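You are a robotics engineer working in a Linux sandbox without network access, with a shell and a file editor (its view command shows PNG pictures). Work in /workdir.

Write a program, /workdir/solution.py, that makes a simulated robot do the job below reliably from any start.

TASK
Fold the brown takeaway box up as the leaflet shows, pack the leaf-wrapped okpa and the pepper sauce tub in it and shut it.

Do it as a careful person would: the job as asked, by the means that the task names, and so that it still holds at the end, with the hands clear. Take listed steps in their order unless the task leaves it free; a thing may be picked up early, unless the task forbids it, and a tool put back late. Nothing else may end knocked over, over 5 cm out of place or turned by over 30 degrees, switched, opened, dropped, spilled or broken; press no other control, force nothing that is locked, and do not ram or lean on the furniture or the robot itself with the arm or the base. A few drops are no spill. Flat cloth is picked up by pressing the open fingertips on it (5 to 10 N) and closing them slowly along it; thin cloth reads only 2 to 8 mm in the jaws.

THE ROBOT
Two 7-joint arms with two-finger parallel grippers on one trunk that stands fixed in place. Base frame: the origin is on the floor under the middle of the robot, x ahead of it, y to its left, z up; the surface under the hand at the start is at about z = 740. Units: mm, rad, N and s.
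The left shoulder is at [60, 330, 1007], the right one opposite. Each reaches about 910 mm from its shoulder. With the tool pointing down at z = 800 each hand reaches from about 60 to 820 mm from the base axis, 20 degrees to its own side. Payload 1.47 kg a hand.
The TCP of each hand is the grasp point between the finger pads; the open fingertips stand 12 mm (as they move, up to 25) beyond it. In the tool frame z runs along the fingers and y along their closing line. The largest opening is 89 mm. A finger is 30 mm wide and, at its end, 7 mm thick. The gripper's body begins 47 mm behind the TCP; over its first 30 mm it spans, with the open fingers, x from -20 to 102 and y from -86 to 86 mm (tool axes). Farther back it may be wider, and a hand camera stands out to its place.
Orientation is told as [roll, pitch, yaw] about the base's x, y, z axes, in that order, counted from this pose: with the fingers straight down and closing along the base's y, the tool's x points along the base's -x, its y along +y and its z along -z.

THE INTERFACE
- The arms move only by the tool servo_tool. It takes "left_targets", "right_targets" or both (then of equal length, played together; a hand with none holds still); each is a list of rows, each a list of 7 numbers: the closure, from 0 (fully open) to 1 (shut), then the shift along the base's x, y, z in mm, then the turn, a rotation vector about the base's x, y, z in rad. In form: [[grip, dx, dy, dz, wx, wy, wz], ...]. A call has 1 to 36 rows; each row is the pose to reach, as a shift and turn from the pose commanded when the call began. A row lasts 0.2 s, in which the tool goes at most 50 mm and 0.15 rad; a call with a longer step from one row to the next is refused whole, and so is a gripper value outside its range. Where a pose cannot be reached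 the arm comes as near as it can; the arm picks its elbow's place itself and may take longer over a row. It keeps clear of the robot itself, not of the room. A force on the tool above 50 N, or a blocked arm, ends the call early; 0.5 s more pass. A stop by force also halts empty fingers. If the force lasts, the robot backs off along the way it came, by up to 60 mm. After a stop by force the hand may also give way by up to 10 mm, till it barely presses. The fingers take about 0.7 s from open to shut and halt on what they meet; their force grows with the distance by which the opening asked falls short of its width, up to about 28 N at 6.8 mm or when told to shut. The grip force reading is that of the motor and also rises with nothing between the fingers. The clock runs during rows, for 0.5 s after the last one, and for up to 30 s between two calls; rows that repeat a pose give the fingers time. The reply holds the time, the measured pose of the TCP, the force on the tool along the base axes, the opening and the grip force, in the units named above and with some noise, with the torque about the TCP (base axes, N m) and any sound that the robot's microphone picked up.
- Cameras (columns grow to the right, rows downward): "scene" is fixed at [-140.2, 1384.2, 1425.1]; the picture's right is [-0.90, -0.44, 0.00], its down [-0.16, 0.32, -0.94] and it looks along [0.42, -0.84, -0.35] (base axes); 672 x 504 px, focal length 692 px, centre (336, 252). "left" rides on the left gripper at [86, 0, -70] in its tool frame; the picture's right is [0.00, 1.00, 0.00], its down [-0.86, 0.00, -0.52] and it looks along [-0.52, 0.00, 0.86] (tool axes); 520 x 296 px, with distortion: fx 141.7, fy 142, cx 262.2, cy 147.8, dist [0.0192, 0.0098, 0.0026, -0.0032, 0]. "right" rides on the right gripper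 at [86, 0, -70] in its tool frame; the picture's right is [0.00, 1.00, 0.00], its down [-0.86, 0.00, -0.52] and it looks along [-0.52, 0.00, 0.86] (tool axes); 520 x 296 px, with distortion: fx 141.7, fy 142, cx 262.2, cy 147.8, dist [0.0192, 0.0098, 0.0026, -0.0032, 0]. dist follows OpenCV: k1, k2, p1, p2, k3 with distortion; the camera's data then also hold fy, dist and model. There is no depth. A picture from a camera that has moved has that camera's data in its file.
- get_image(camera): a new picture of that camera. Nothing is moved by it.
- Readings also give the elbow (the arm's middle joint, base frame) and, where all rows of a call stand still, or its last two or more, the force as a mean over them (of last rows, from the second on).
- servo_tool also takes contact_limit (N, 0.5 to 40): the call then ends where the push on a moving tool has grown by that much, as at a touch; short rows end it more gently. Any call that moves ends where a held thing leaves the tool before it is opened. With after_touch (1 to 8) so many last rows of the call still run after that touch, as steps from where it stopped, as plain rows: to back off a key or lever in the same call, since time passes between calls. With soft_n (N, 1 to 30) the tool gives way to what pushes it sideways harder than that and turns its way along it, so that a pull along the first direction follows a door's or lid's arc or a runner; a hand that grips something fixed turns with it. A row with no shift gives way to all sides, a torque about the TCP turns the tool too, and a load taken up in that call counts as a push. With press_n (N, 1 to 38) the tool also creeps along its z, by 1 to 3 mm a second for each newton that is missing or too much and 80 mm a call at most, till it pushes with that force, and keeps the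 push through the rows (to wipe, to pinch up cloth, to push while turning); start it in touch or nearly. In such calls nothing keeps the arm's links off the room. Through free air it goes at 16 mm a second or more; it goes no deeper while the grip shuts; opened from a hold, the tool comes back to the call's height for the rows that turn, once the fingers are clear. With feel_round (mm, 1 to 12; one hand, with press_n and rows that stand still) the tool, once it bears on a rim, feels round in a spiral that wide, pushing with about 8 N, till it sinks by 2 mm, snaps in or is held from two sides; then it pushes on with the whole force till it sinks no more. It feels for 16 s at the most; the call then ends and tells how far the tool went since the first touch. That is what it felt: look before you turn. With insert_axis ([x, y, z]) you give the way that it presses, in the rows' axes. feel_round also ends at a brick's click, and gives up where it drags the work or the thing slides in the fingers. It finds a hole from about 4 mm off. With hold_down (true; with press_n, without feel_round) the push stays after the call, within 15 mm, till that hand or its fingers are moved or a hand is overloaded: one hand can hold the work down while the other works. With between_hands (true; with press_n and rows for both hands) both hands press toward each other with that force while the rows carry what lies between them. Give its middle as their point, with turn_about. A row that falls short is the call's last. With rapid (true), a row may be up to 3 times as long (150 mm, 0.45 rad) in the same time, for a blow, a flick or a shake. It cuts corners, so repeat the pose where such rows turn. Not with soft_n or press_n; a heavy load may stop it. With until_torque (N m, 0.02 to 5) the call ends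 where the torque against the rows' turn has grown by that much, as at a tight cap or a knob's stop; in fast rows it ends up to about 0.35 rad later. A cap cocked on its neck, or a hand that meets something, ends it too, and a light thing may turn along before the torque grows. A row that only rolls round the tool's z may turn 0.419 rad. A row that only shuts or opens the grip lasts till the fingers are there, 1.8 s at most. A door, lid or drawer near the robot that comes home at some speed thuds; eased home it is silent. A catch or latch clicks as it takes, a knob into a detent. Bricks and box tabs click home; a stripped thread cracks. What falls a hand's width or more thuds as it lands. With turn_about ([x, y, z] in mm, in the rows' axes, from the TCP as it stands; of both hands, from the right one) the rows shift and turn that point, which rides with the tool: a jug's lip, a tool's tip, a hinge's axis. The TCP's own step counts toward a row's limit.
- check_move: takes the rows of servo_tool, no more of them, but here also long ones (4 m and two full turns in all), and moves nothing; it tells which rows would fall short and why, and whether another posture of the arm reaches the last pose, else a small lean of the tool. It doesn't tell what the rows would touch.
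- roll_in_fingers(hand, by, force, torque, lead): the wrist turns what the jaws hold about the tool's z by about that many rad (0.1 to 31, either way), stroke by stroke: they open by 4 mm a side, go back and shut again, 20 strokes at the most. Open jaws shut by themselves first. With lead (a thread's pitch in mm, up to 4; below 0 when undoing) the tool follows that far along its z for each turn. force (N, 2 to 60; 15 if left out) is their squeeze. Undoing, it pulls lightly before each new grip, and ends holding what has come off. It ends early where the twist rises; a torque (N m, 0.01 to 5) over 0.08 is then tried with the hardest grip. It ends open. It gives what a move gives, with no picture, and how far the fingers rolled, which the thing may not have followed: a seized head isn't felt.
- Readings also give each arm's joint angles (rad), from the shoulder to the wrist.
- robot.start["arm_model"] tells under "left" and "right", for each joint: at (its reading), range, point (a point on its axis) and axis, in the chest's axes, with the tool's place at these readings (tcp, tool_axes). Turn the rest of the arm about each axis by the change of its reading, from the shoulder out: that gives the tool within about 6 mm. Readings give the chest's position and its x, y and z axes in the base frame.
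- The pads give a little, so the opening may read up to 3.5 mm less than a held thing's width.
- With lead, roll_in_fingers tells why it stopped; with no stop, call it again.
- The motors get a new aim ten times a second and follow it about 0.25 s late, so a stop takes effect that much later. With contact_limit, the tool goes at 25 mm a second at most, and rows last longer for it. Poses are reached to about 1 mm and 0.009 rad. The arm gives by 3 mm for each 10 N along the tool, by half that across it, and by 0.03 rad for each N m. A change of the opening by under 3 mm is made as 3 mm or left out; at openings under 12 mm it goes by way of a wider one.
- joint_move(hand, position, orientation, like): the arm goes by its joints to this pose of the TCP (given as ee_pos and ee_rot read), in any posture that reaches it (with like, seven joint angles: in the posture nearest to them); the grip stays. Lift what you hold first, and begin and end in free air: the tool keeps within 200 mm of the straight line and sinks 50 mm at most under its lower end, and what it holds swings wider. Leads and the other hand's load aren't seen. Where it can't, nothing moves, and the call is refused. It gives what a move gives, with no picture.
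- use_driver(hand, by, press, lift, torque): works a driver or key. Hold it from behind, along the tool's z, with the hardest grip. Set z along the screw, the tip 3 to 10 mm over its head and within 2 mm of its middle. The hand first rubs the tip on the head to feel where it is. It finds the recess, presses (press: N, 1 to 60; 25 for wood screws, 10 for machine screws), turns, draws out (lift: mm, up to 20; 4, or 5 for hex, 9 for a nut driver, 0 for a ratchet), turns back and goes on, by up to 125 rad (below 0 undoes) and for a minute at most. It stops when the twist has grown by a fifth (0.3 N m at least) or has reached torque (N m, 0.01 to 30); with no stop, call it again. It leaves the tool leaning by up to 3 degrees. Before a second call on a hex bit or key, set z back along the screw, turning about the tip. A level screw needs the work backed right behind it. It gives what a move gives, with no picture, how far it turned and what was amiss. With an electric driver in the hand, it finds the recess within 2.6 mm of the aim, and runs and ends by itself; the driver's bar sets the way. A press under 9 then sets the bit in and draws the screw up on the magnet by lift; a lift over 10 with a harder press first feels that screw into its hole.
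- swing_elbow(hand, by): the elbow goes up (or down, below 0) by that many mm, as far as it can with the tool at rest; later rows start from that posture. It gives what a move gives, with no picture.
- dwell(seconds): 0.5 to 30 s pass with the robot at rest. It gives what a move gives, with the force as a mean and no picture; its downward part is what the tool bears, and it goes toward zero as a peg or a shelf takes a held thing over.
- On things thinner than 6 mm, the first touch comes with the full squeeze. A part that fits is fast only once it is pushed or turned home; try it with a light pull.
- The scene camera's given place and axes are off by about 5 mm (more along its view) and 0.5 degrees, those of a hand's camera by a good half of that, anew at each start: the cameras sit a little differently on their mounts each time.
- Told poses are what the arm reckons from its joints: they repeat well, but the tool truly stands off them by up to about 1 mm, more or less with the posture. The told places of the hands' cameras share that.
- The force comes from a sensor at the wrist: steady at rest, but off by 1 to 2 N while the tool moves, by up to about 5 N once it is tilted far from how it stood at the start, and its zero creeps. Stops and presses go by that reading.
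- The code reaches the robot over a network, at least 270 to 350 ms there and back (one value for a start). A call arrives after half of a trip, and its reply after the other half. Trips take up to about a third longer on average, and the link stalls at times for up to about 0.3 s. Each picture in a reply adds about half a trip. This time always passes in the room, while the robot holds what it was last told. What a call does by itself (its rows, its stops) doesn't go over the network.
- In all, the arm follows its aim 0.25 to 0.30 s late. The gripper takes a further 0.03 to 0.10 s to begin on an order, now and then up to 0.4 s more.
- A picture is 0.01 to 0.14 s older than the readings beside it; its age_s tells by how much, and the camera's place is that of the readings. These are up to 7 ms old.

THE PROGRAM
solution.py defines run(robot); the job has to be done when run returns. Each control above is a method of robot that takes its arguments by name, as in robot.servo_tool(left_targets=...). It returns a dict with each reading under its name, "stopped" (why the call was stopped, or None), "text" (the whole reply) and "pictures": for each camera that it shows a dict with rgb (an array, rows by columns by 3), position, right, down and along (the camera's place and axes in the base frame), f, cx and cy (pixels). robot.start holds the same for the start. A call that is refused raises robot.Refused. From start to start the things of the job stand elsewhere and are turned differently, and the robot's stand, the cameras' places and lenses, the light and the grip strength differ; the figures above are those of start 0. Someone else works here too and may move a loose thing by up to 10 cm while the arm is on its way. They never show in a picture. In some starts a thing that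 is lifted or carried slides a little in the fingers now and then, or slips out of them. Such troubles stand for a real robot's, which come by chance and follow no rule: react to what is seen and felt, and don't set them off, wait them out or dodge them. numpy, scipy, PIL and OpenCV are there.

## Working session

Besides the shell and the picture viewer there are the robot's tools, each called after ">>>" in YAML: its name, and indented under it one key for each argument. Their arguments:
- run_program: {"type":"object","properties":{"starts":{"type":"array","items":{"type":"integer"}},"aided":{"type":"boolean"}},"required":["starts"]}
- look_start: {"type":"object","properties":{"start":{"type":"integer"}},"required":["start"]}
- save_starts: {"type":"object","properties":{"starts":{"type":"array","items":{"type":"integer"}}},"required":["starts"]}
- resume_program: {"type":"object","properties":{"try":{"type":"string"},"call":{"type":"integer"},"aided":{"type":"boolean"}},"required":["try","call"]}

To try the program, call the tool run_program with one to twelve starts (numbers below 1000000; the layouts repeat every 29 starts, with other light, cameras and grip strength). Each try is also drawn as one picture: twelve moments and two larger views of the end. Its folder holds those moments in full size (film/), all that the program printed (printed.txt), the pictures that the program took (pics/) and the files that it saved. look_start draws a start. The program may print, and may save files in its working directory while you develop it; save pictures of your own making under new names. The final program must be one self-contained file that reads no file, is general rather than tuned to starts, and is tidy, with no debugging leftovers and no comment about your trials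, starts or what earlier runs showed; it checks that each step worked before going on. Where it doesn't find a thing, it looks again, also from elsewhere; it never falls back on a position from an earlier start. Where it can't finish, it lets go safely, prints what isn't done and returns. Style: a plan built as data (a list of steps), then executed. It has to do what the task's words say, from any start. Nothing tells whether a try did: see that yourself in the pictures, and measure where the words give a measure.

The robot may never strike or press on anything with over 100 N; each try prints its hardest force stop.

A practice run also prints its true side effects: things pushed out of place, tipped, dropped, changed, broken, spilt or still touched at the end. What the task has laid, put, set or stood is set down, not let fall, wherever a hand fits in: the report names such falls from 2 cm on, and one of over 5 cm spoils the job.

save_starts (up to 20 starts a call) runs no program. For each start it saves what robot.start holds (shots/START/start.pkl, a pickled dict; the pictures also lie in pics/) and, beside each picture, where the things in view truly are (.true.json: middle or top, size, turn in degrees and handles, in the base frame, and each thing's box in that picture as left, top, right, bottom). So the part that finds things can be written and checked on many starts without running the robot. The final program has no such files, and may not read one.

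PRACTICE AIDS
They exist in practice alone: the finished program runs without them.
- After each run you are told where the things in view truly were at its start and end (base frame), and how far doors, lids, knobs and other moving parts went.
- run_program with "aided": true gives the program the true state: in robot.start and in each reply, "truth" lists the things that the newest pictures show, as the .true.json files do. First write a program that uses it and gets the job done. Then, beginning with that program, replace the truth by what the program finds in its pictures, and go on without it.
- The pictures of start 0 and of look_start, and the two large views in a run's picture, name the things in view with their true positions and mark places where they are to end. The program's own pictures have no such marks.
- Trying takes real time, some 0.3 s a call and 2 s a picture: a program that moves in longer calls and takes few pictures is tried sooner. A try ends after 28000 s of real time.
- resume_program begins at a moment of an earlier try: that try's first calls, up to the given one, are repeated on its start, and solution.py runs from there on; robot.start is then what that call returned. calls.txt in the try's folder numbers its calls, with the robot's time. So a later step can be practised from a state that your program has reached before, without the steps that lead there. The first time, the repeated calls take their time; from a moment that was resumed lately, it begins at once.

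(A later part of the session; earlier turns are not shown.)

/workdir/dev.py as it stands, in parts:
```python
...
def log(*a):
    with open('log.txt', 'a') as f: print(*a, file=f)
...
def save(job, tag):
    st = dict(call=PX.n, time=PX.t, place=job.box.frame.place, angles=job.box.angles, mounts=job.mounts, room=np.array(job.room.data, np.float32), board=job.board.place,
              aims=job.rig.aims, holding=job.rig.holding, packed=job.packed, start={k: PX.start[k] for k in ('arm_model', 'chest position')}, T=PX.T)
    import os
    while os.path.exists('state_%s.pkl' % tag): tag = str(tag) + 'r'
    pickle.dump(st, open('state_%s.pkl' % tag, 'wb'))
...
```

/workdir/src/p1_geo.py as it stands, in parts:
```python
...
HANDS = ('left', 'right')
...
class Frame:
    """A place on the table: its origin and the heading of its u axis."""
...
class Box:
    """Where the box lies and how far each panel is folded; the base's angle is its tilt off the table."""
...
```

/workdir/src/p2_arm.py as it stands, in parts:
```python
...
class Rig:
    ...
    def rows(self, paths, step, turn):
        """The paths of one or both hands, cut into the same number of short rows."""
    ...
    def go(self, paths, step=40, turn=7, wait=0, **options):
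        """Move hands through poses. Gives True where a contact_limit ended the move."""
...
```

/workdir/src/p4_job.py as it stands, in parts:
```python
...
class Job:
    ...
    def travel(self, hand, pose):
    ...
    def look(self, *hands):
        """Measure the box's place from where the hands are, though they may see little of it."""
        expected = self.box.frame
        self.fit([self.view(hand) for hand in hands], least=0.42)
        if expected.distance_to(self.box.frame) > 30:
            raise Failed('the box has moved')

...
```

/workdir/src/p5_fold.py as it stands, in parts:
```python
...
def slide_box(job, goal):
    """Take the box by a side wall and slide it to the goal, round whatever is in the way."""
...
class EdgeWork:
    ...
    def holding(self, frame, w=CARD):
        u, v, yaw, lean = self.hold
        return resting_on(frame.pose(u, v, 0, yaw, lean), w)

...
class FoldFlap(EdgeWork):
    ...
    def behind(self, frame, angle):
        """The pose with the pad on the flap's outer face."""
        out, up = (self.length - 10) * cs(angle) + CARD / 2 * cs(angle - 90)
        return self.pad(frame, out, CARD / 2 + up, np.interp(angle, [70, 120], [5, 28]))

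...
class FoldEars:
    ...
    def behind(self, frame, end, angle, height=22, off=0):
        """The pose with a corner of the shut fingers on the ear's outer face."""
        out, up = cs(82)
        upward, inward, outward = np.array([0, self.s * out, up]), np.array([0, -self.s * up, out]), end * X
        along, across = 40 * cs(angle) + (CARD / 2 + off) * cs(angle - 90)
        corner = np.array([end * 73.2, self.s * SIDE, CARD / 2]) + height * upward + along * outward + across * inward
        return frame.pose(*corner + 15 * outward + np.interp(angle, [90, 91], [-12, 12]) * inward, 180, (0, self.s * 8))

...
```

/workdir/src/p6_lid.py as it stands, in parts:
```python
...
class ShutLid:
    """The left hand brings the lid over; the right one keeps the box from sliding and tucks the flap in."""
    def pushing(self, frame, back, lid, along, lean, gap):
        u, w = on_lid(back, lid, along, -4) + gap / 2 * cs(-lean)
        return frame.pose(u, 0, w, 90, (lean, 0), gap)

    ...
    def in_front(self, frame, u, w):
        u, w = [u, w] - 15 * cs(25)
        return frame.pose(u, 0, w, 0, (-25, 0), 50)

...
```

```bash
cd /workdir && sed -n '/== step 3/,/== step 4/p' runs/072_start156/log.txt | cut -c1-125 | awk 'NR>8' | grep -v ' J ' | head -110
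```

```text
164 s l:-1,93,18.8 g3 box=486,245,20,t0
165 s l:-1,92,19.3 g24 LS=86
166 s l:-2,94,130.1 g24
   fit l err -1.1,0.4,-0.4 share 0.99 doubt 0.4 
169 s r:-167,0,102.1 g44
171 s l:34,-0,110.8 g0
   fit rl err 0.4,0.8,-0.3 share 0.99 doubt 0.3 
174 s l:35,2,5.1 g0
175 P l:35,1,2.8 g0 F-8,7,30
176 P l:36,1,2.9 g0 F-5,4,31
   fit r err 0.7,-0.1,-0.4 share 1.0 doubt 0.5 
178 s r:-165,0,7.9 g44
179 s r:-165,1,3.7 g44
180 s r:-166,1,2.7 g44
181 s r:-165,0,2.7 g44 F1,0,2
182 P r:-158,2,9.1 g46 G6.2 F-10,-1,0 IW=2 WT=2 box=488,245,20,t0
183 P r:-155,0,16.7 g47 G10.3 F-18,-3,4 IW=10 WT=10 box=494,247,19,t0
184 P r:-150,0,22.6 g47 G9.9 F-17,-1,6 IW=18 WT=14
185 P r:-145,0,28.2 g47 G9.7 F-15,0,10 IW=30
186 s r:-125,0,47.3 g36 F-5,6,10 IW=70 WT=7
187 s r:-161,-7,98.8 g44 IW=34 WT=0
   fit r err 1.2,0.5,0.1 share 0.99 doubt 0.8 
189 s r:-201,0,6.3 g0
190 s r:-102,0,72.6 g0 F-2,-1,2 FW=54 IW=55 WT=8
191 s r:-50,1,68.6 g0 F-2,-1,2 FW=90 IW=61 LFE=90 WT=10
192 s r:-73,0,68.3 g51 F1,0,3 FW=86 IW=67
193 s r:-73,1,62.9 g51 F1,-0,3
194 s r:-57,1,47.8 g45 F-1,-1,4 FW=90 IW=83 WT=12
195 s r:-58,1,43.0 g43 F-3,-1,6 IW=94
196 s r:-58,1,36.4 g39 F-2,0,5 ARMS12 IW=107 RFE=91 WT=10
197 s r:-61,1,28.8 g34 IW=125 WT=8 j[ 0.6  0.9  0.5  1.3 -0.6  1.  -0.6] stopped in row 4 (right hand): the held thing left t
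198 s r:-64,1,30.0 g28 F-2,-2,4 IW=129 j[ 0.6  0.9  0.5  1.3 -0.5  1.  -0.6] stopped in row 4 (right hand): the force on the 
   FAILED the inner wall does not turn down
199 s r:-63,1,29.1 g42 F1,0,2 ARMS11 FW=88 IW=123 RFE=89
200 s r:-67,1,128.0 g42 FW=52 IW=71 LFE=87 WT=0
201 s l:42,3,113.3 g0 box=491,248,19,t0
203 s r:-175,-381,290.0 g0
205 s l:-11,-2,170.1 g89
   fit l err -0.9,0.4,0.1 share 1.0 doubt 0.5  FW 30/51 WT 45/0 IW 45/71
== step 3 raise the front wall and lock it call 206 t=490 {'FW': 51, 'IW': 71, 'LBE': 89, 'LFE': 87, 'LS': 86, 'RBE': 88, 'RF
   chose [490. 248.  19.] RollFront{'hand': 'right', 'yaw': -90} room 15 0.0s
208 s r:-166,-0,101.9 g44
210 s l:34,0,111.0 g0
   fit rl err 0.5,0.1,0.2 share 0.88 doubt 0.7 
213 s l:35,0,5.0 g0
214 P l:35,-0,2.8 g0 F-8,7,30
215 P l:36,1,2.7 g0 F-4,4,31
   fit r err 0.5,-1.2,-0.0 share 0.93 doubt 1.0 
217 s r:-134,-1,81.9 g0
218 s r:-50,-1,68.7 g0 FW=70 IW=92 WT=3
219 s r:-75,-1,66.3 g50 FW=43 IW=83
220 s r:-75,-1,61.6 g50 F-0,1,2 FW=41 IW=98
221 s r:-57,-1,48.6 g46 F-1,0,5 FW=77 IW=105 WT=6
222 s r:-57,-1,42.5 g44 F-1,-0,5 FW=80 IW=109 box=493,247,19,t0
223 s r:-56,-1,38.3 g42 F3,1,6 IW=113 LFE=89
224 s r:-55,-1,33.4 g38 F7,2,5 ARMS10 FW=82 IW=119 LS=89 RS=89
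225 s r:-52,-1,30.7 g32 F13,4,6 ARMS10 IW=122
226 s r:-50,-1,29.6 g23 F20,5,7 ARMS8 FW=84 IW=124 box=491,245,19,t0
227 s r:-49,-1,28.9 g22 F22,-0,2 ARMS6 box=489,244,19,t0
228 s r:-48,-3,42.0 g16 F17,-3,9 IW=126
229 P r:-46,-3,39.5 g9 F2,-0,2 FW=88 IW=131 WT=8 j[-0.1  1.3  1.1  1.8 -0.3  0.3 -1.2] stopped in row 3 (right hand): the hel
230 P r:-48,-2,37.2 g7 F15,-10,35 IW=136
231 P r:-49,-0,33.3 g0 F15,-8,35 FW=90 WT=21
232 P r:-43,-1,33.5 g10 F24,-2,36 box=487,244,18,t0
233 P r:-49,-1,32.8 g0 F14,-8,35 WT=23
234 P r:-43,0,33.4 g10 F23,-2,35 IW=133
235 P r:-50,1,32.8 g0 F14,-7,35 WT=25
236 P r:-43,0,33.4 g10 F23,-3,36 IW=130 WT=27
237 s r:-45,2,33.9 g13 F26,-1,28 IW=132 WT=31 box=472,238,16,t0
238 s r:-67,4,80.5 g20 FW=52 IW=80 LFE=87 LS=86 RS=86 WT=15 box=469,239,15,t0
   FAILED the tabs do not click home
239 s r:-66,4,130.0 g20
240 s l:70,7,117.0 g0 box=471,242,15,t0
242 s r:-127,-394,289.0 g0
244 s l:7,-3,170.7 g89
   fit l err 16.5,-0.5,0.2 share 0.55 doubt 8.7  WT 27/15 IW 77/80
   fit l err -0.9,0.1,-0.1 share 0.99 doubt 0.6  FW 17/52 WT 29/15 IW 84/80
== step 3 raise the front wall and lock it call 245 t=599 {'FW': 52, 'IW': 80, 'LBE': 89, 'LFE': 87, 'LS': 86, 'RBE': 88, 'RF
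   chose [470. 242.  15.] RollFront{'hand': 'right', 'yaw': -90} room 15 0.0s
247 s r:-167,0,102.5 g44
249 s l:34,1,110.6 g0
   fit rl err 0.2,0.2,-0.0 share 0.68 doubt 0.5 
   fit rl err -0.2,0.3,-0.0 share 0.93 doubt 0.6 
252 s l:35,0,5.5 g0
253 P l:35,1,2.9 g0 F-7,7,30
254 P l:35,2,2.8 g0 F-4,3,31
   fit r err -0.1,-1.3,-0.2 share 0.8 doubt 0.9 
256 s r:-104,-1,85.4 g0
257 s r:-78,-1,62.1 g0 FW=55 IW=89
258 s r:-103,-2,60.1 g50 FW=52 IW=91
259 s r:-102,-1,54.9 g50
260 s r:-59,-1,46.2 g44 F-2,1,2 FW=85 IW=86 LFE=89
261 s r:-59,-2,39.9 g43 IW=95 WT=17
262 s r:-60,-1,34.1 g39 F-1,1,2 IW=106 WT=19
263 s r:-61,-2,27.9 g36 F1,-0,2 FW=88 IW=114 j[ 0.6  0.9  0.5  1.4 -0.6  1.  -0.5] stopped in row 4 (right hand): the held th
264 s r:-65,-1,24.3 g26 F-1,-1,4 FW=90 IW=124 WT=23
265 s r:-67,-1,22.3 g21 F2,-1,6 WT=31
266 s r:-70,-1,21.8 g16 F3,-5,1 WT=43
267 s r:-72,1,33.4 g14 F2,-6,1 IW=122 LS=88 RS=88 WT=48 box=473,242,15,t0
268 P r:-73,4,24.6 g11 F-9,-14,36 IW=108 WT=69
269 P r:-73,3,23.4 g10 F-6,-12,36 IW=101 WT=79
270 P r:-71,3,21.8 g15 F-8,-10,36 IW=94 WT=86 j[-0.1  1.2  1.   1.9 -0.4  0.1 -1.1] heard: click, click
271 D l:36,2,2.8 g0 F-1,3,30 r:-71,4,21.9 g15 F-6,-8,34
272 s r:-74,5,25.7 g18 F1,4,10
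273 s r:-73,0,87.0 g21
274 s l:47,3,115.7 g0
276 s r:-123,-395,290.7 g0
278 s l:-16,-4,170.5 g89
   fit l err -1.4,-0.0,0.5 share 0.94 doubt 0.5 
== step 4 raise the back wall call 279 t=684 {'FW': 89, 'IW': 94, 'LBE': 89, 'LFE': 90, 'LS': 89, 'RBE': 88, 'RFE': 90, 'RS':
```

```bash
cd /workdir && sed -n '/== step 9/,/== step 10/p' runs/072_start170/log.txt | cut -c1-125 | grep -B5 -A12 -m1 FAILED; grep -c FAILED runs/072*/log.txt
```

```text
377 s r:-251,122,104.5 g49 G10.9 F0,-0,-2 OK=-258,119,89,y19,t66
378 s r:-101,26,104.4 g49 G10.6 F0,-0,-2 box=487,223,77,t0 OK=-100,17,89,y96,t66
   fit r err -130.9,22.1,6.8 share 0.0 doubt 100.0 
   fit r err 1.5,12.9,-4.1 share 0.29 doubt 3.3 
   fit r err -3.4,-4.6,-11.1 share 0.04 doubt 84.0 
   FAILED the box is not where it should be
380 s r:-101,26,104.4 g49 G10.0 F1,-0,-2
381 s r:-394,113,104.2 g49 G9.9 F0,-1,-2 OK=-400,109,89,y26,t66
382 s r:-393,114,78.3 g49 G10.9 OK=-402,110,63,y28,t65 j[ 0.3 -0.4  0.5  2.8  0.3  0.7  1.8] stopped in row 11 (right hand): 
383 s r:-394,114,82.0 g49 G10.2 F1,0,-2 OK=-402,110,67,y28,t65
384 s r:-395,113,78.4 g49 G10.7 OK=-402,109,63,y28,t65 j[ 0.3 -0.4  0.5  2.8  0.3  0.7  1.8] stopped in row 3 (right hand): t
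385 s r:-393,113,81.5 g49 G10.6 F0,-0,-2 OK=-401,110,66,y28,t65
386 s r:-392,114,78.4 g49 G10.3 F1,-0,-2 OK=-400,110,64,y28,t65 j[ 0.3 -0.4  0.5  2.8  0.3  0.7  1.8] stopped in row 3 (right
387 s r:-393,114,80.7 g49 G10.4 F0,-0,-3 OK=-401,110,66,y28,t65
388 s r:-393,114,80.3 g61 OK=-442,90,25,y26,t1
389 s r:-394,114,125.6 g61
390 J l:-145,20,158.1 g0 j[-1.   0.4  1.7  2.2 -0.5  1.1  2.4]
391 s l:-146,20,169.2 g89
runs/072_start127/log.txt:0
runs/072_start134/log.txt:6
runs/072_start146/log.txt:6
runs/072_start151/log.txt:0
runs/072_start156/log.txt:2
runs/072_start159/log.txt:23
runs/072_start161/log.txt:0
runs/072_start169/log.txt:0
runs/072_start170/log.txt:2
runs/072_start171/log.txt:0
runs/072_start172/log.txt:0
runs/072_start173/log.txt:0
```

```bash
cd /workdir && cat > t14.py <<'EOF'
import glob,re,sys
for run in sorted(sum((glob.glob(f'runs/{n}_*') for n in sys.argv[1:]),[])):
    L=open(run+'/log.txt').read().split('\n')
    try: a=next(i for i,l in enumerate(L) if l.startswith('== step 3'))
    except StopIteration: continue
    A={}; out=[]; on=False; fit=''
    for l in L[a:]:
        if l.startswith('== step 4') or 'FAILED' in l: out.append('FAIL' if 'FAILED' in l else ''); break
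        for k,v in re.findall(r' ([A-Z]+)=(-?\d+)(?= |$)',l): A[k]=int(v)
        if l.startswith('   fit r') and not on: fit=l.split()[3]
        m=re.match(r'\d+ ([sP]) r:(-?\d+),(-?\d+),([\d.]+) g(\d+)(?: G[\d.]+)?(?: F(-?\d+),(-?\d+),(-?\d+))?',l)
        if not m: continue
        if not on and -62<int(m[2])<-52 and 43<=int(m[5])<=46: on=True
        if on and m[1]=='s' and len(out)<7 and not any('P' in o for o in out): out.append('%s,%s %d/%d'%(m[7] or 0,m[8] or 0,A.get('IW',0),A.get('WT',0)))
        elif on and m[1]=='P': out.append('P%d'%A.get('WT',0))
    print(run[5:].replace('_start',' '),fit,'|',' | '.join(out[2:7]),'|',*out[7:])
EOF
python3 t14.py 068 071 072; grep -B14 -m1 't66' runs/072_start170/log.txt | cut -c1-120
```

```text
068 12 0.2,0.6,-0.2 | 1,4 110/10 | 0,4 121/10 | -2,9 128/13 | -1,9 128/23 | -6,6 125/35 | P66 P75 P87 
068 13 -0.1,0.2,0.3 | -0,3 110/10 | 0,3 123/10 | -0,7 127/12 | -1,9 127/23 | -6,5 124/38 | P69 P79 P87 
068 15 -1.1,0.9,-0.2 | 0,4 110/12 | 0,3 122/10 | -1,7 128/12 | -3,9 128/21 | -7,6 125/36 | P69 P77 P87 
068 17 -0.5,-0.3,-0.7 | -0,3 110/11 | -1,3 124/11 | -2,6 130/11 | -1,7 128/25 | -6,4 126/38 | P70 P81 P87 
068 2 -0.3,-1.0,-0.1 | -0,2 109/12 | 0,0 121/10 | 0,-1 128/13 | -2,4 128/27 | -8,2 124/42 | P68 P68 P78 P88 
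068 3 -0.3,1.0,-0.4 | -1,2 111/10 | -0,3 122/10 | -1,5 128/13 | -1,5 128/25 | -4,1 124/40 | P70 P74 P86 
068 5 0.5,1.0,0.4 | -0,3 111/10 | -1,3 122/10 | -2,8 127/14 | -3,9 127/25 | -7,4 124/40 | P69 P76 P88 
068 6 -0.4,-0.7,0.2 | 0,3 110/11 | 1,3 121/11 | -2,8 126/11 | -2,9 126/21 | -6,6 126/37 | P69 P74 P87 
068 8 0.7,-0.5,0.5 | 0,2 109/10 | 1,2 123/8 | -2,7 128/13 | -0,7 128/22 | -5,4 125/38 | P70 P79 P87 
068 9 -0.2,0.3,-0.2 | 0,3 109/10 | 1,3 122/10 | 1,1 128/12 | 0,7 128/22 | -5,3 125/38 | P69 P79 P87 
071 116 0.0,0.2,-0.4 | -0,3 111/10 | -1,4 123/10 | -2,7 128/13 | -1,7 128/25 | -6,4 125/38 | P69 P79 P88 
071 120 0.4,0.5,0.0 | -0,4 110/13 | -0,5 120/11 | -1,9 124/14 | -1,9 127/24 | -6,5 125/37 | P65 P76 P87 
071 123 1.2,-0.3,0.1 | 1,4 110/12 | 0,0 119/10 | -3,10 122/15 | -2,8 126/23 | -6,5 124/35 | P56 P58 P69 P69 P69 P69 P69 FAIL
071 126 -0.7,1.0,-0.2 | 0,4 112/12 | -0,4 123/10 | -1,2 129/13 | -3,6 127/26 | -7,3 124/42 | P61 P69 P86 
071 127 1.0,0.7,0.1 | 1,4 108/12 | 0,0 122/10 | -1,8 127/12 | -1,10 127/20 | -6,7 125/34 | P57 P61 P69 P69 P88 
071 130 -0.6,0.4,-0.3 | -0,3 110/12 | 1,4 120/10 | -0,7 124/14 | -1,8 126/23 | -6,5 124/40 | P70 P82 P87 
071 134 -0.1,-0.2,-0.4 | 0,3 105/15 | 0,4 118/13 | -0,6 124/13 | -3,9 127/24 | -7,6 125/38 | P69 P81 P88 
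071 135 2.2,-0.1,-0.6 | -0,3 110/9 | 0,0 124/9 | 0,0 128/14 | -2,8 128/24 | -6,5 125/38 | P69 P77 P88 
071 136 0.5,-0.2,-0.4 | 1,4 108/13 | 0,0 122/9 | -1,8 127/12 | -2,10 127/18 | -6,6 127/33 | P56 P66 P69 P77 P86 
071 137 0.4,1.0,-0.5 | 1,3 110/10 | 1,3 121/10 | 0,6 128/12 | 0,8 128/22 | -5,5 124/40 | P69 P80 P87 
071 138 -1.0,0.2,0.5 |  |
071 139 0.7,0.2,-0.3 | -1,4 109/10 | -1,3 122/10 | -3,7 126/14 | -4,9 126/26 | -7,5 124/40 | P73 P81 P87 
072 127 0.1,0.5,0.2 | 1,4 109/12 | 0,3 121/10 | 0,0 128/12 | 0,4 128/24 | -6,3 124/40 | P59 P63 P69 P72 P88 
072 134 -0.3,0.1,-0.3 | -0,3 110/13 | 0,2 122/10 | -2,7 125/14 | -2,8 127/25 | -6,5 125/38 | P69 P78 P87 
072 146 0.2,0.4,-0.3 | 1,4 108/15 | 0,3 121/12 | -0,6 126/15 | 0,7 126/24 | -4,3 124/39 | P66 P80 P88 
072 151 0.1,-1.3,-0.2 | 1,2 110/10 | -0,2 121/10 | 0,4 127/13 | 0,6 127/22 | -6,3 124/39 | P69 P71 P88 
072 156 1.2,0.5,0.1 | 0,5 107/10 | 0,0 125/8 | -2,4 129/8 | FAIL |
072 159 1.1,-0.8,-0.1 | 0,3 110/10 | 0,3 122/10 | -3,9 126/12 | -3,10 126/21 | -7,6 126/36 | P66 P76 P87 
072 161 1.2,-0.4,-0.2 | 1,4 110/12 | -0,7 119/12 | 2,0 125/16 | -2,7 125/24 | -6,4 125/39 | P65 P75 P88 
072 169 0.2,0.9,0.2 | 0,3 110/10 | 0,3 121/10 | -0,6 127/12 | -2,9 127/22 | -7,6 125/36 | P60 P70 P87 
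072 170 1.5,0.7,-0.0 | -0,3 110/10 | -0,3 121/10 | -1,6 128/13 | -1,7 128/24 | -6,4 124/41 | P70 P79 P87 
072 171 0.5,0.2,0.4 | 0,3 110/10 | 0,3 123/8 | 1,1 130/10 | -1,6 130/20 | -7,4 126/36 | P66 P75 P87 
072 172 -0.0,0.7,-0.4 | 1,3 112/10 | 0,3 123/10 | 1,5 126/13 | -0,8 126/22 | -5,4 124/39 | P69 P80 P87 
072 173 -0.8,1.1,0.2 | -0,3 110/10 | -1,3 122/10 | 1,0 129/13 | -2,5 129/24 | -7,3 124/40 | P70 P81 P87 
363 s r:-240,82,191.1 g89
   food okpa [ 288.2 -135.6  103.9] ([288.0, -135.0, 765.0], 103.0, 1)
365 J r:-252,121,132.3 g89 j[ 0.3 -0.5  0.4  2.7  0.3  0.9  1.8]
366 s r:-252,121,124.8 g66
   food okpa [ 288.4 -135.   104.1] ([288.0, -135.0, 765.0], 103.0, 1)
368 s r:-251,122,62.0 g66
   food okpa [ 288.  -134.7  103.8] ([288.0, -135.0, 765.0], 103.0, 1)
370 s r:-251,121,62.1 g66
371 s r:-251,121,9.5 g66 ROOM-8 j[ 0.2 -0.1  0.6  2.8  0.2  0.4  1.9] stopped in row 20 (right hand): the force on the t
372 s r:-250,122,14.5 g66 ROOM-3
373 s r:-251,122,14.4 g50 G6.8 ROOM-3
374 s r:-251,122,14.3 g49 G10.3 ROOM-3
375 s r:-250,122,14.4 g49 G8.0 ROOM-3
376 s r:-250,122,14.6 g49 G10.0 ROOM-3
377 s r:-251,122,104.5 g49 G10.9 F0,-0,-2 OK=-258,119,89,y19,t66
```

```bash
cd /workdir && grep -n -A22 '^def hand_balls' src/p2_arm.py; grep -n -A48 '    def go' src/p2_arm.py; grep -n -A16 '    def withdraw' src/p2_arm.py; cat build.py | head -40; grep -h '^== step 11' runs/07[12]*/log.txt | grep -o "'BW': [0-9]*" | sort | uniq -c | tr '\n' ' '
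```

```text
7:def hand_balls(tcp, axes, gap):
8-    """Balls [x, y, z, radius] that cover a hand."""
9-    tip, half = tip_length(gap), gap / 2
10-    balls = [(0, 0, -205, 48), (0, 0, -165, 42), (0, 0, -70, 28), (94, 0, -78, 21), (68, 0, -98, 11), (48, 0, -112, 11)]
11-    for s in (-1, 1):
12-        balls += [(0, s * 12, -125, 37), (0, s * 24, -97, 33), (0, s * 38, -70, 25), (0, s * (half + 61) / 2, -68, 20),
13-                  (0, s * (half + 26), tip - 61, 17), (0, s * (half + 9), tip - 38, 16)]
14-        balls += [(x, s * (half + 5), tip - z, 8) for x in (-8, 8) for z in (8, 20)]
15-    balls = np.array(balls, float)
16-    return np.c_[tcp + balls[:, :3] @ axes.T, balls[:, 3]]
17-
18-
19-def gap_between(first, second):
20-    distances = np.linalg.norm(first[:, None, :3] - second[:, :3], axis=2)
21-    return (distances - first[:, 3:] - second[:, 3]).min()
22-
23-
24-def gap_to(tree, balls):
25-    return (tree.query(balls[:, :3])[0] - balls[:, 3]).min()
26-
27-
28-class Arm:
29-    """Kinematics and rough shape of one arm."""
157:    def go(self, paths, step=40, turn=7, wait=0, **options):
158-        """Move hands through poses. Gives True where a contact_limit ended the move."""
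159-        rows = self.rows({hand: np.atleast_2d(path) for hand, path in paths.items()}, step, turn)
160-        rows = {hand: path + path[-1:] * wait for hand, path in rows.items()}
161-        while any(rows.values()):
162-            targets = {}
163-            for hand, path in rows.items():
164-                tcp, axes = tcp_of(self.aims[hand]), tool_axes(self.aims[hand])
165-                targets[f'{hand}_targets'] = [
166-                    np.r_[np.clip(1 - pose[6] / OPEN, 0, 1), tcp_of(pose) - tcp,
167-                          Rotation.from_matrix(tool_axes(pose) @ axes.T).as_rotvec()].tolist() for pose in path[:36]]
168-            stop = self.call('servo_tool', **targets, **options)
169-            played = int(stop.split('row ')[1].split()[0]) if 'held thing' in stop else 36
170-            for hand, path in rows.items():
171-                self.aims[hand], rows[hand] = path[:played][-1], path[played:]
172-                if stop or 'press_n' in options:
173-                    self.settle(hand)
174-            if 'held thing' in stop:
175-                if any(rows.values()):
176-                    rows = self.rows(rows, step + 1, turn + 0.5)
177-            elif stop and 'contact_limit' in options:
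178-                return True
179-            elif stop or 'out of reach' in self.reading['text']:
180-                raise Failed(stop or 'a pose is out of reach')
181-        return False
182-
183-    def grip(self, hand, *gaps):
184-        self.go({hand: [opened(self.aims[hand], gap) for gap in gaps]}, wait=4)
185-
186-    def hold_down(self, hand, pose, force):
187-        """Press the shut fingertips on the card at this pose and leave them pressing."""
188-        pressing = dict(press_n=force, hold_down=True, insert_axis=[0, 0, -1])
189-        unloaded = self.force(hand)
190-        self.holding.add(hand)
191-        self.go({hand: [shifted(pose, 15 * Z), shifted(pose, 2 * Z)]}, wait=2)
192-        self.go({hand: self.aims[hand]}, wait=10, **pressing)
193-        drag = (self.force(hand) - unloaded) * [1, 1, 0]
194-        self.go({hand: shifted(self.aims[hand], drag / 3)}, step=2, wait=4, **pressing)
195-        if (self.force(hand) - unloaded)[2] < force / 2 or self.pose(hand)[2] > pose[2] + 4:
196-            raise Failed(f'the {hand} hand does not hold the card down')
197-
198-    def withdraw(self, hand, height=130):
199-        """Draw the hand back along its fingers, and then up to this height over the table."""
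200-        clear = drawn_back(self.aims[hand], 45)
201-        self.go({hand: [clear, shifted(clear, max(0, TABLE + height - clear[2]) * Z)]}, wait=2)
202-        self.holding.discard(hand)
203-        self.settle(hand)
204-
205-    def swing(self, hand, goal, splits=2):
198:    def withdraw(self, hand, height=130):
199-        """Draw the hand back along its fingers, and then up to this height over the table."""
200-        clear = drawn_back(self.aims[hand], 45)
201-        self.go({hand: [clear, shifted(clear, max(0, TABLE + height - clear[2]) * Z)]}, wait=2)
202-        self.holding.discard(hand)
203-        self.settle(hand)
204-
205-    def swing(self, hand, goal, splits=2):
206-        """Move the arm by its joints; a swing that is refused is made in halves."""
207-        tcp, axes = self.arms[hand].chain(goal)[:2]
208-        orientation = Rotation.from_matrix(axes @ FINGERS_DOWN).as_euler('xyz')
209-        try:
210-            stop = self.call('joint_move', hand=hand, position=tcp.tolist(), orientation=orientation.tolist(),
211-                             like=goal.tolist())
212-        except Failed:
213-            if not splits:
214-                raise
"""build.py            dev build;  build.py final;  build.py RUN TAG [exp.py]  resume build;  build.py - - exp.py"""
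import sys,glob,pickle,base64,py_compile
src=''.join(open(f).read() for f in sorted(glob.glob('/workdir/src/p*.py')))
a=sys.argv[1:]
if a[:1]!=['final']:
    dev=open('/workdir/dev.py').read()
    if a and a[0]!='-':
        d=glob.glob(f'/workdir/runs/{a[0]}*')[0]; raw=open(f'{d}/state_{a[1]}.pkl','rb').read(); st=pickle.loads(raw)
        dev=dev.replace('STATE = None','STATE = pickle.loads(base64.b64decode(%r))'%base64.b64encode(raw))
        line=[l for l in open(d+'/calls.txt') if l.split()[0]==str(st['call'])]
        print('resume try',d.split('/')[-1],'call',st['call'],'t=%.1f'%st['time'],line)
    src+=dev
    if len(a)>2: src+=open(a[2]).read()
open('/workdir/solution.py','w').write(src); py_compile.compile('/workdir/solution.py',doraise=True)
      1 'BW': 36      11 'BW': 37      12 'BW': 38       4 'BW': 39 
```

```bash
cd /workdir && cat > e.py <<'EOF'
def experiment(job):
    w=ShutLid(); rig=job.rig
    job.box=Box(job.box.frame, job.box.angles)
    slide_box(job, Frame(440,130,85))
    job.travel('left', w.behind(job.box.frame))
    job.travel('right', w.in_front(job.box.frame, -110, 120))
    job.look('right', 'left')
    frame = job.box.frame
    rig.holding.update(HANDS)
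    rig.go({'right': [w.in_front(frame, u, x) for u, x in ((-90, 80), (-90, 42), (-79, 42))]}, step=15)
    path=rig.rows({'left':np.array([w.behind(frame)] + [w.pushing(frame, *stage) for stage in (
            (40, 2, 100, 55, 0), (50, 8, 85, 55, 0), (65, 10, 72, 50, 0))])},10,4)['left']
    for k in range(3,len(path),2):
        rig.go({'left':path[k-1:k+1]},step=11)
        rig.robot.get_image(camera='left')
EOF
python3 build.py 072_start159 11 e.py
```

```text
resume try 072_start159 call 430 t=1030.9 ['430 1031.3 s get_image\n']
```

>>> resume_program:
  try: "072_start159"
  call: 430
  aided: true

```text
start 159: the program ran to its end; ended at 1090 s after 32 calls; force stops 2, the hardest at 54 N; side effects: order box front is still touched; order box lid is still touched; picture: runs/073_start159/film.png
truly, at the start (base frame, mm): brown takeaway box middle [521.0, 270.0, 741.0], turned -96.0 degrees; leaf-wrapped okpa middle [467.0, -46.0, 765.0], turned -3.0 degrees; brown takeaway box inside top [523.0, 270.0, 743.0], turned -96.0 degrees; pepper sauce tub middle [458.0, -133.0, 764.0], turned -6.0 degrees; brown takeaway box left front ear middle [431.0, 396.0, 741.0], turned to -0.0 degrees (shut 90.0, open 0.0); brown takeaway box front wall middle [420.0, 280.0, 741.0], turned to -0.0 degrees (shut 90.0, open 0.0); brown takeaway box wall top middle [392.0, 283.0, 741.0], turned to -0.0 degrees (shut 90.0, open 0.0); brown takeaway box inner wall middle [364.0, 286.0, 741.0], turned to -0.0 degrees (shut 90.0, open 0.0); brown takeaway box left side middle [533.0, 386.0, 741.0], turned to 0.0 degrees (shut 90.0, open 0.0); brown takeaway box right front ear middle [408.0, 164.0, 741.0], turned to -0.0 degrees (shut 90.0, open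 0.0); brown takeaway box left back ear middle [634.0, 376.0, 741.0], turned to 0.0 degrees (shut 90.0, open 0.0); brown takeaway box back wall middle [623.0, 260.0, 741.0], turned to -0.0 degrees (shut 90.0, open 0.0); brown takeaway box right side middle [510.0, 154.0, 741.0], turned to 0.0 degrees (shut 90.0, open 0.0); serving board middle [463.0, -88.0, 744.0], turned -6.0 degrees; brown takeaway box right back ear middle [610.0, 144.0, 741.0], turned to 0.0 degrees (shut 90.0, open 0.0); brown takeaway box left lid wing middle [732.0, 355.0, 741.0], turned to 0.0 degrees (shut 90.0, open 0.0)
truly, at the end (base frame, mm): brown takeaway box middle [443.0, 114.0, 741.0], turned -6.0 degrees; leaf-wrapped okpa middle [446.0, 140.0, 759.0], turned -6.0 degrees; brown takeaway box inside top [443.0, 116.0, 743.0], turned -6.0 degrees; pepper sauce tub middle [440.0, 85.0, 758.0], turned -7.0 degrees; brown takeaway box wall top middle [436.0, 42.0, 792.0], turned to 81.1 degrees (shut 90.0, open 0.0); brown takeaway box lid flap middle [462.0, 295.0, 900.0], turned to 73.3 degrees (shut 90.0, open 0.0); brown takeaway box front wall middle [435.0, 38.0, 767.0], turned to 90.5 degrees (shut 90.0, open 0.0); brown takeaway box inner wall middle [436.0, 45.0, 768.0], turned to 98.0 degrees (shut 90.0, open 0.0); brown takeaway box lid middle [457.0, 247.0, 836.0], turned to -49.5 degrees (shut 90.0, open 0.0); serving board middle [463.0, -88.0, 744.0], turned -6.0 degrees; brown takeaway box left lid wing middle [372.0, 247.0, 853.0], turned to 97.5 degrees (shut 90.0, open 0.0); brown takeaway box right lid wing middle [542.0, 229.0, 853.0], turned to 93.7 degrees (shut 90.0, open 0.0); brown takeaway box right side middle [535.0, 105.0, 767.0], turned to 88.9 degrees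 (shut 90.0, open 0.0); brown takeaway box left side middle [352.0, 124.0, 767.0], turned to 88.7 degrees (shut 90.0, open 0.0); brown takeaway box back wall middle [451.0, 191.0, 767.0], turned to 88.3 degrees (shut 90.0, open 0.0); brown takeaway box right back ear middle [515.0, 181.0, 767.0], turned to 89.5 degrees (shut 90.0, open 0.0)
truly, parts that move: brown takeaway box left front ear turns from 90 (shut) to 0 (open) degrees: -0 at the start, -17.2 to 152.4 on the way, 90.8 at the end; brown takeaway box front wall turns from 90 (shut) to 0 (open) degrees: -0 at the start, -0.2 to 90.6 on the way, 90.5 at the end; brown takeaway box wall top turns from 90 (shut) to 0 (open) degrees: -0 at the start, -0 to 88.1 on the way, 81.1 at the end; brown takeaway box inner wall turns from 90 (shut) to 0 (open) degrees: -0 at the start, -0 to 126.7 on the way, 98 at the end; brown takeaway box left side turns from 90 (shut) to 0 (open) degrees: 0 at the start, 0 to 142.3 on the way, 88.7 at the end; brown takeaway box right front ear turns from 90 (shut) to 0 (open) degrees: -0 at the start, -19.6 to 151.1 on the way, 90.2 at the end; brown takeaway box left back ear turns from 90 (shut) to 0 (open) degrees: 0 at the start, -17.2 to 149.4 on the way, 85.1 at the end; brown takeaway box back wall turns from 90 (shut) to 0 (open) degrees: -0 at the start, -0.1 to 88.3 on the way, 88.3 at the end
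t=1090 {'BW': 36, 'FW': 90, 'IW': 98, 'LBE': 85, 'LFE': 91, 'LLW': 98, 'LS': 89, 'L': -49, 'LF': 73, 'RBE': 87, 'RFE': 90, 'RLW': 94, 'RS': 89, 'WT': 81}
```

```bash
cd /workdir && tail -14 runs/073_start159/log.txt | cut -c1-130; ls runs/073_start159/pics | grep png | tail -9 | tr '\n' ' '; python3 - <<'EOF'
from PIL import Image
import glob, numpy as np
f=sorted(glob.glob('/workdir/runs/073_start159/pics/*_left.png'))[-6:]
im=[np.array(Image.open(p).convert('RGB')) for p in f]
Image.fromarray(np.vstack([np.hstack(im[:3]),np.hstack(im[3:])])).save('/tmp/o.png')
EOF
```

```text
445 J r:-121,-0,111.6 g0 j[-0.6  0.2  1.2  2.4  0.4  0.4  2. ]
446 s r:-123,-1,113.8 g50
   fit rl err 1.0,-1.4,-0.2 share 0.96 doubt 0.5 
449 s r:-93,-1,35.7 g50
450 s l:248,-2,98.7 g0 F3,-0,2
452 s l:233,-2,100.0 g0 F7,-0,5
454 s l:231,-3,103.3 g0 F20,-0,15 box=440,123,85,t0 OK=32,-1,18,y-90,t1 TUB=-30,0,17,y-91,t0
456 s l:205,-2,99.7 g0 F12,-0,7 L=-64
458 s l:199,0,108.7 g0 F24,1,15 L=-60 box=441,121,84,t0 OK=31,0,19,y-89,t1 TUB=-30,0,18,y-90,t0
460 s l:192,-0,118.9 g0 F34,2,24 L=-55 box=442,118,84,t0 OK=31,0,19,y-90,t1 TUB=-30,0,18,y-91,t0
462 s l:192,-2,125.1 g0 F6,1,6 L=-49 box=443,114,84,t0 OK=26,0,19,y-90,t1 TUB=-29,0,18,y-91,t0 j[-1.5  0.5  1.1  2.2  0.5  1.1 -0.
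   FAILED stopped in row 2 (left hand): the force on the tool passed its limit at 54 N (the readings are from after the stop); the
File "solution.py", line 1744, in run File "solution.py", line 1764, in experiment File "solution.py", line 372, in go
== end call 462 t=1090 {'BW': 36, 'FW': 90, 'IW': 98, 'LBE': 85, 'LFE': 91, 'LLW': 98, 'LS': 89, 'L': -49, 'LF': 73, 'RBE': 87, 'R
498_left.png 505_right.png 506_left.png 509_left.png 511_left.png 513_left.png 515_left.png 517_left.png 519_left.png 
```

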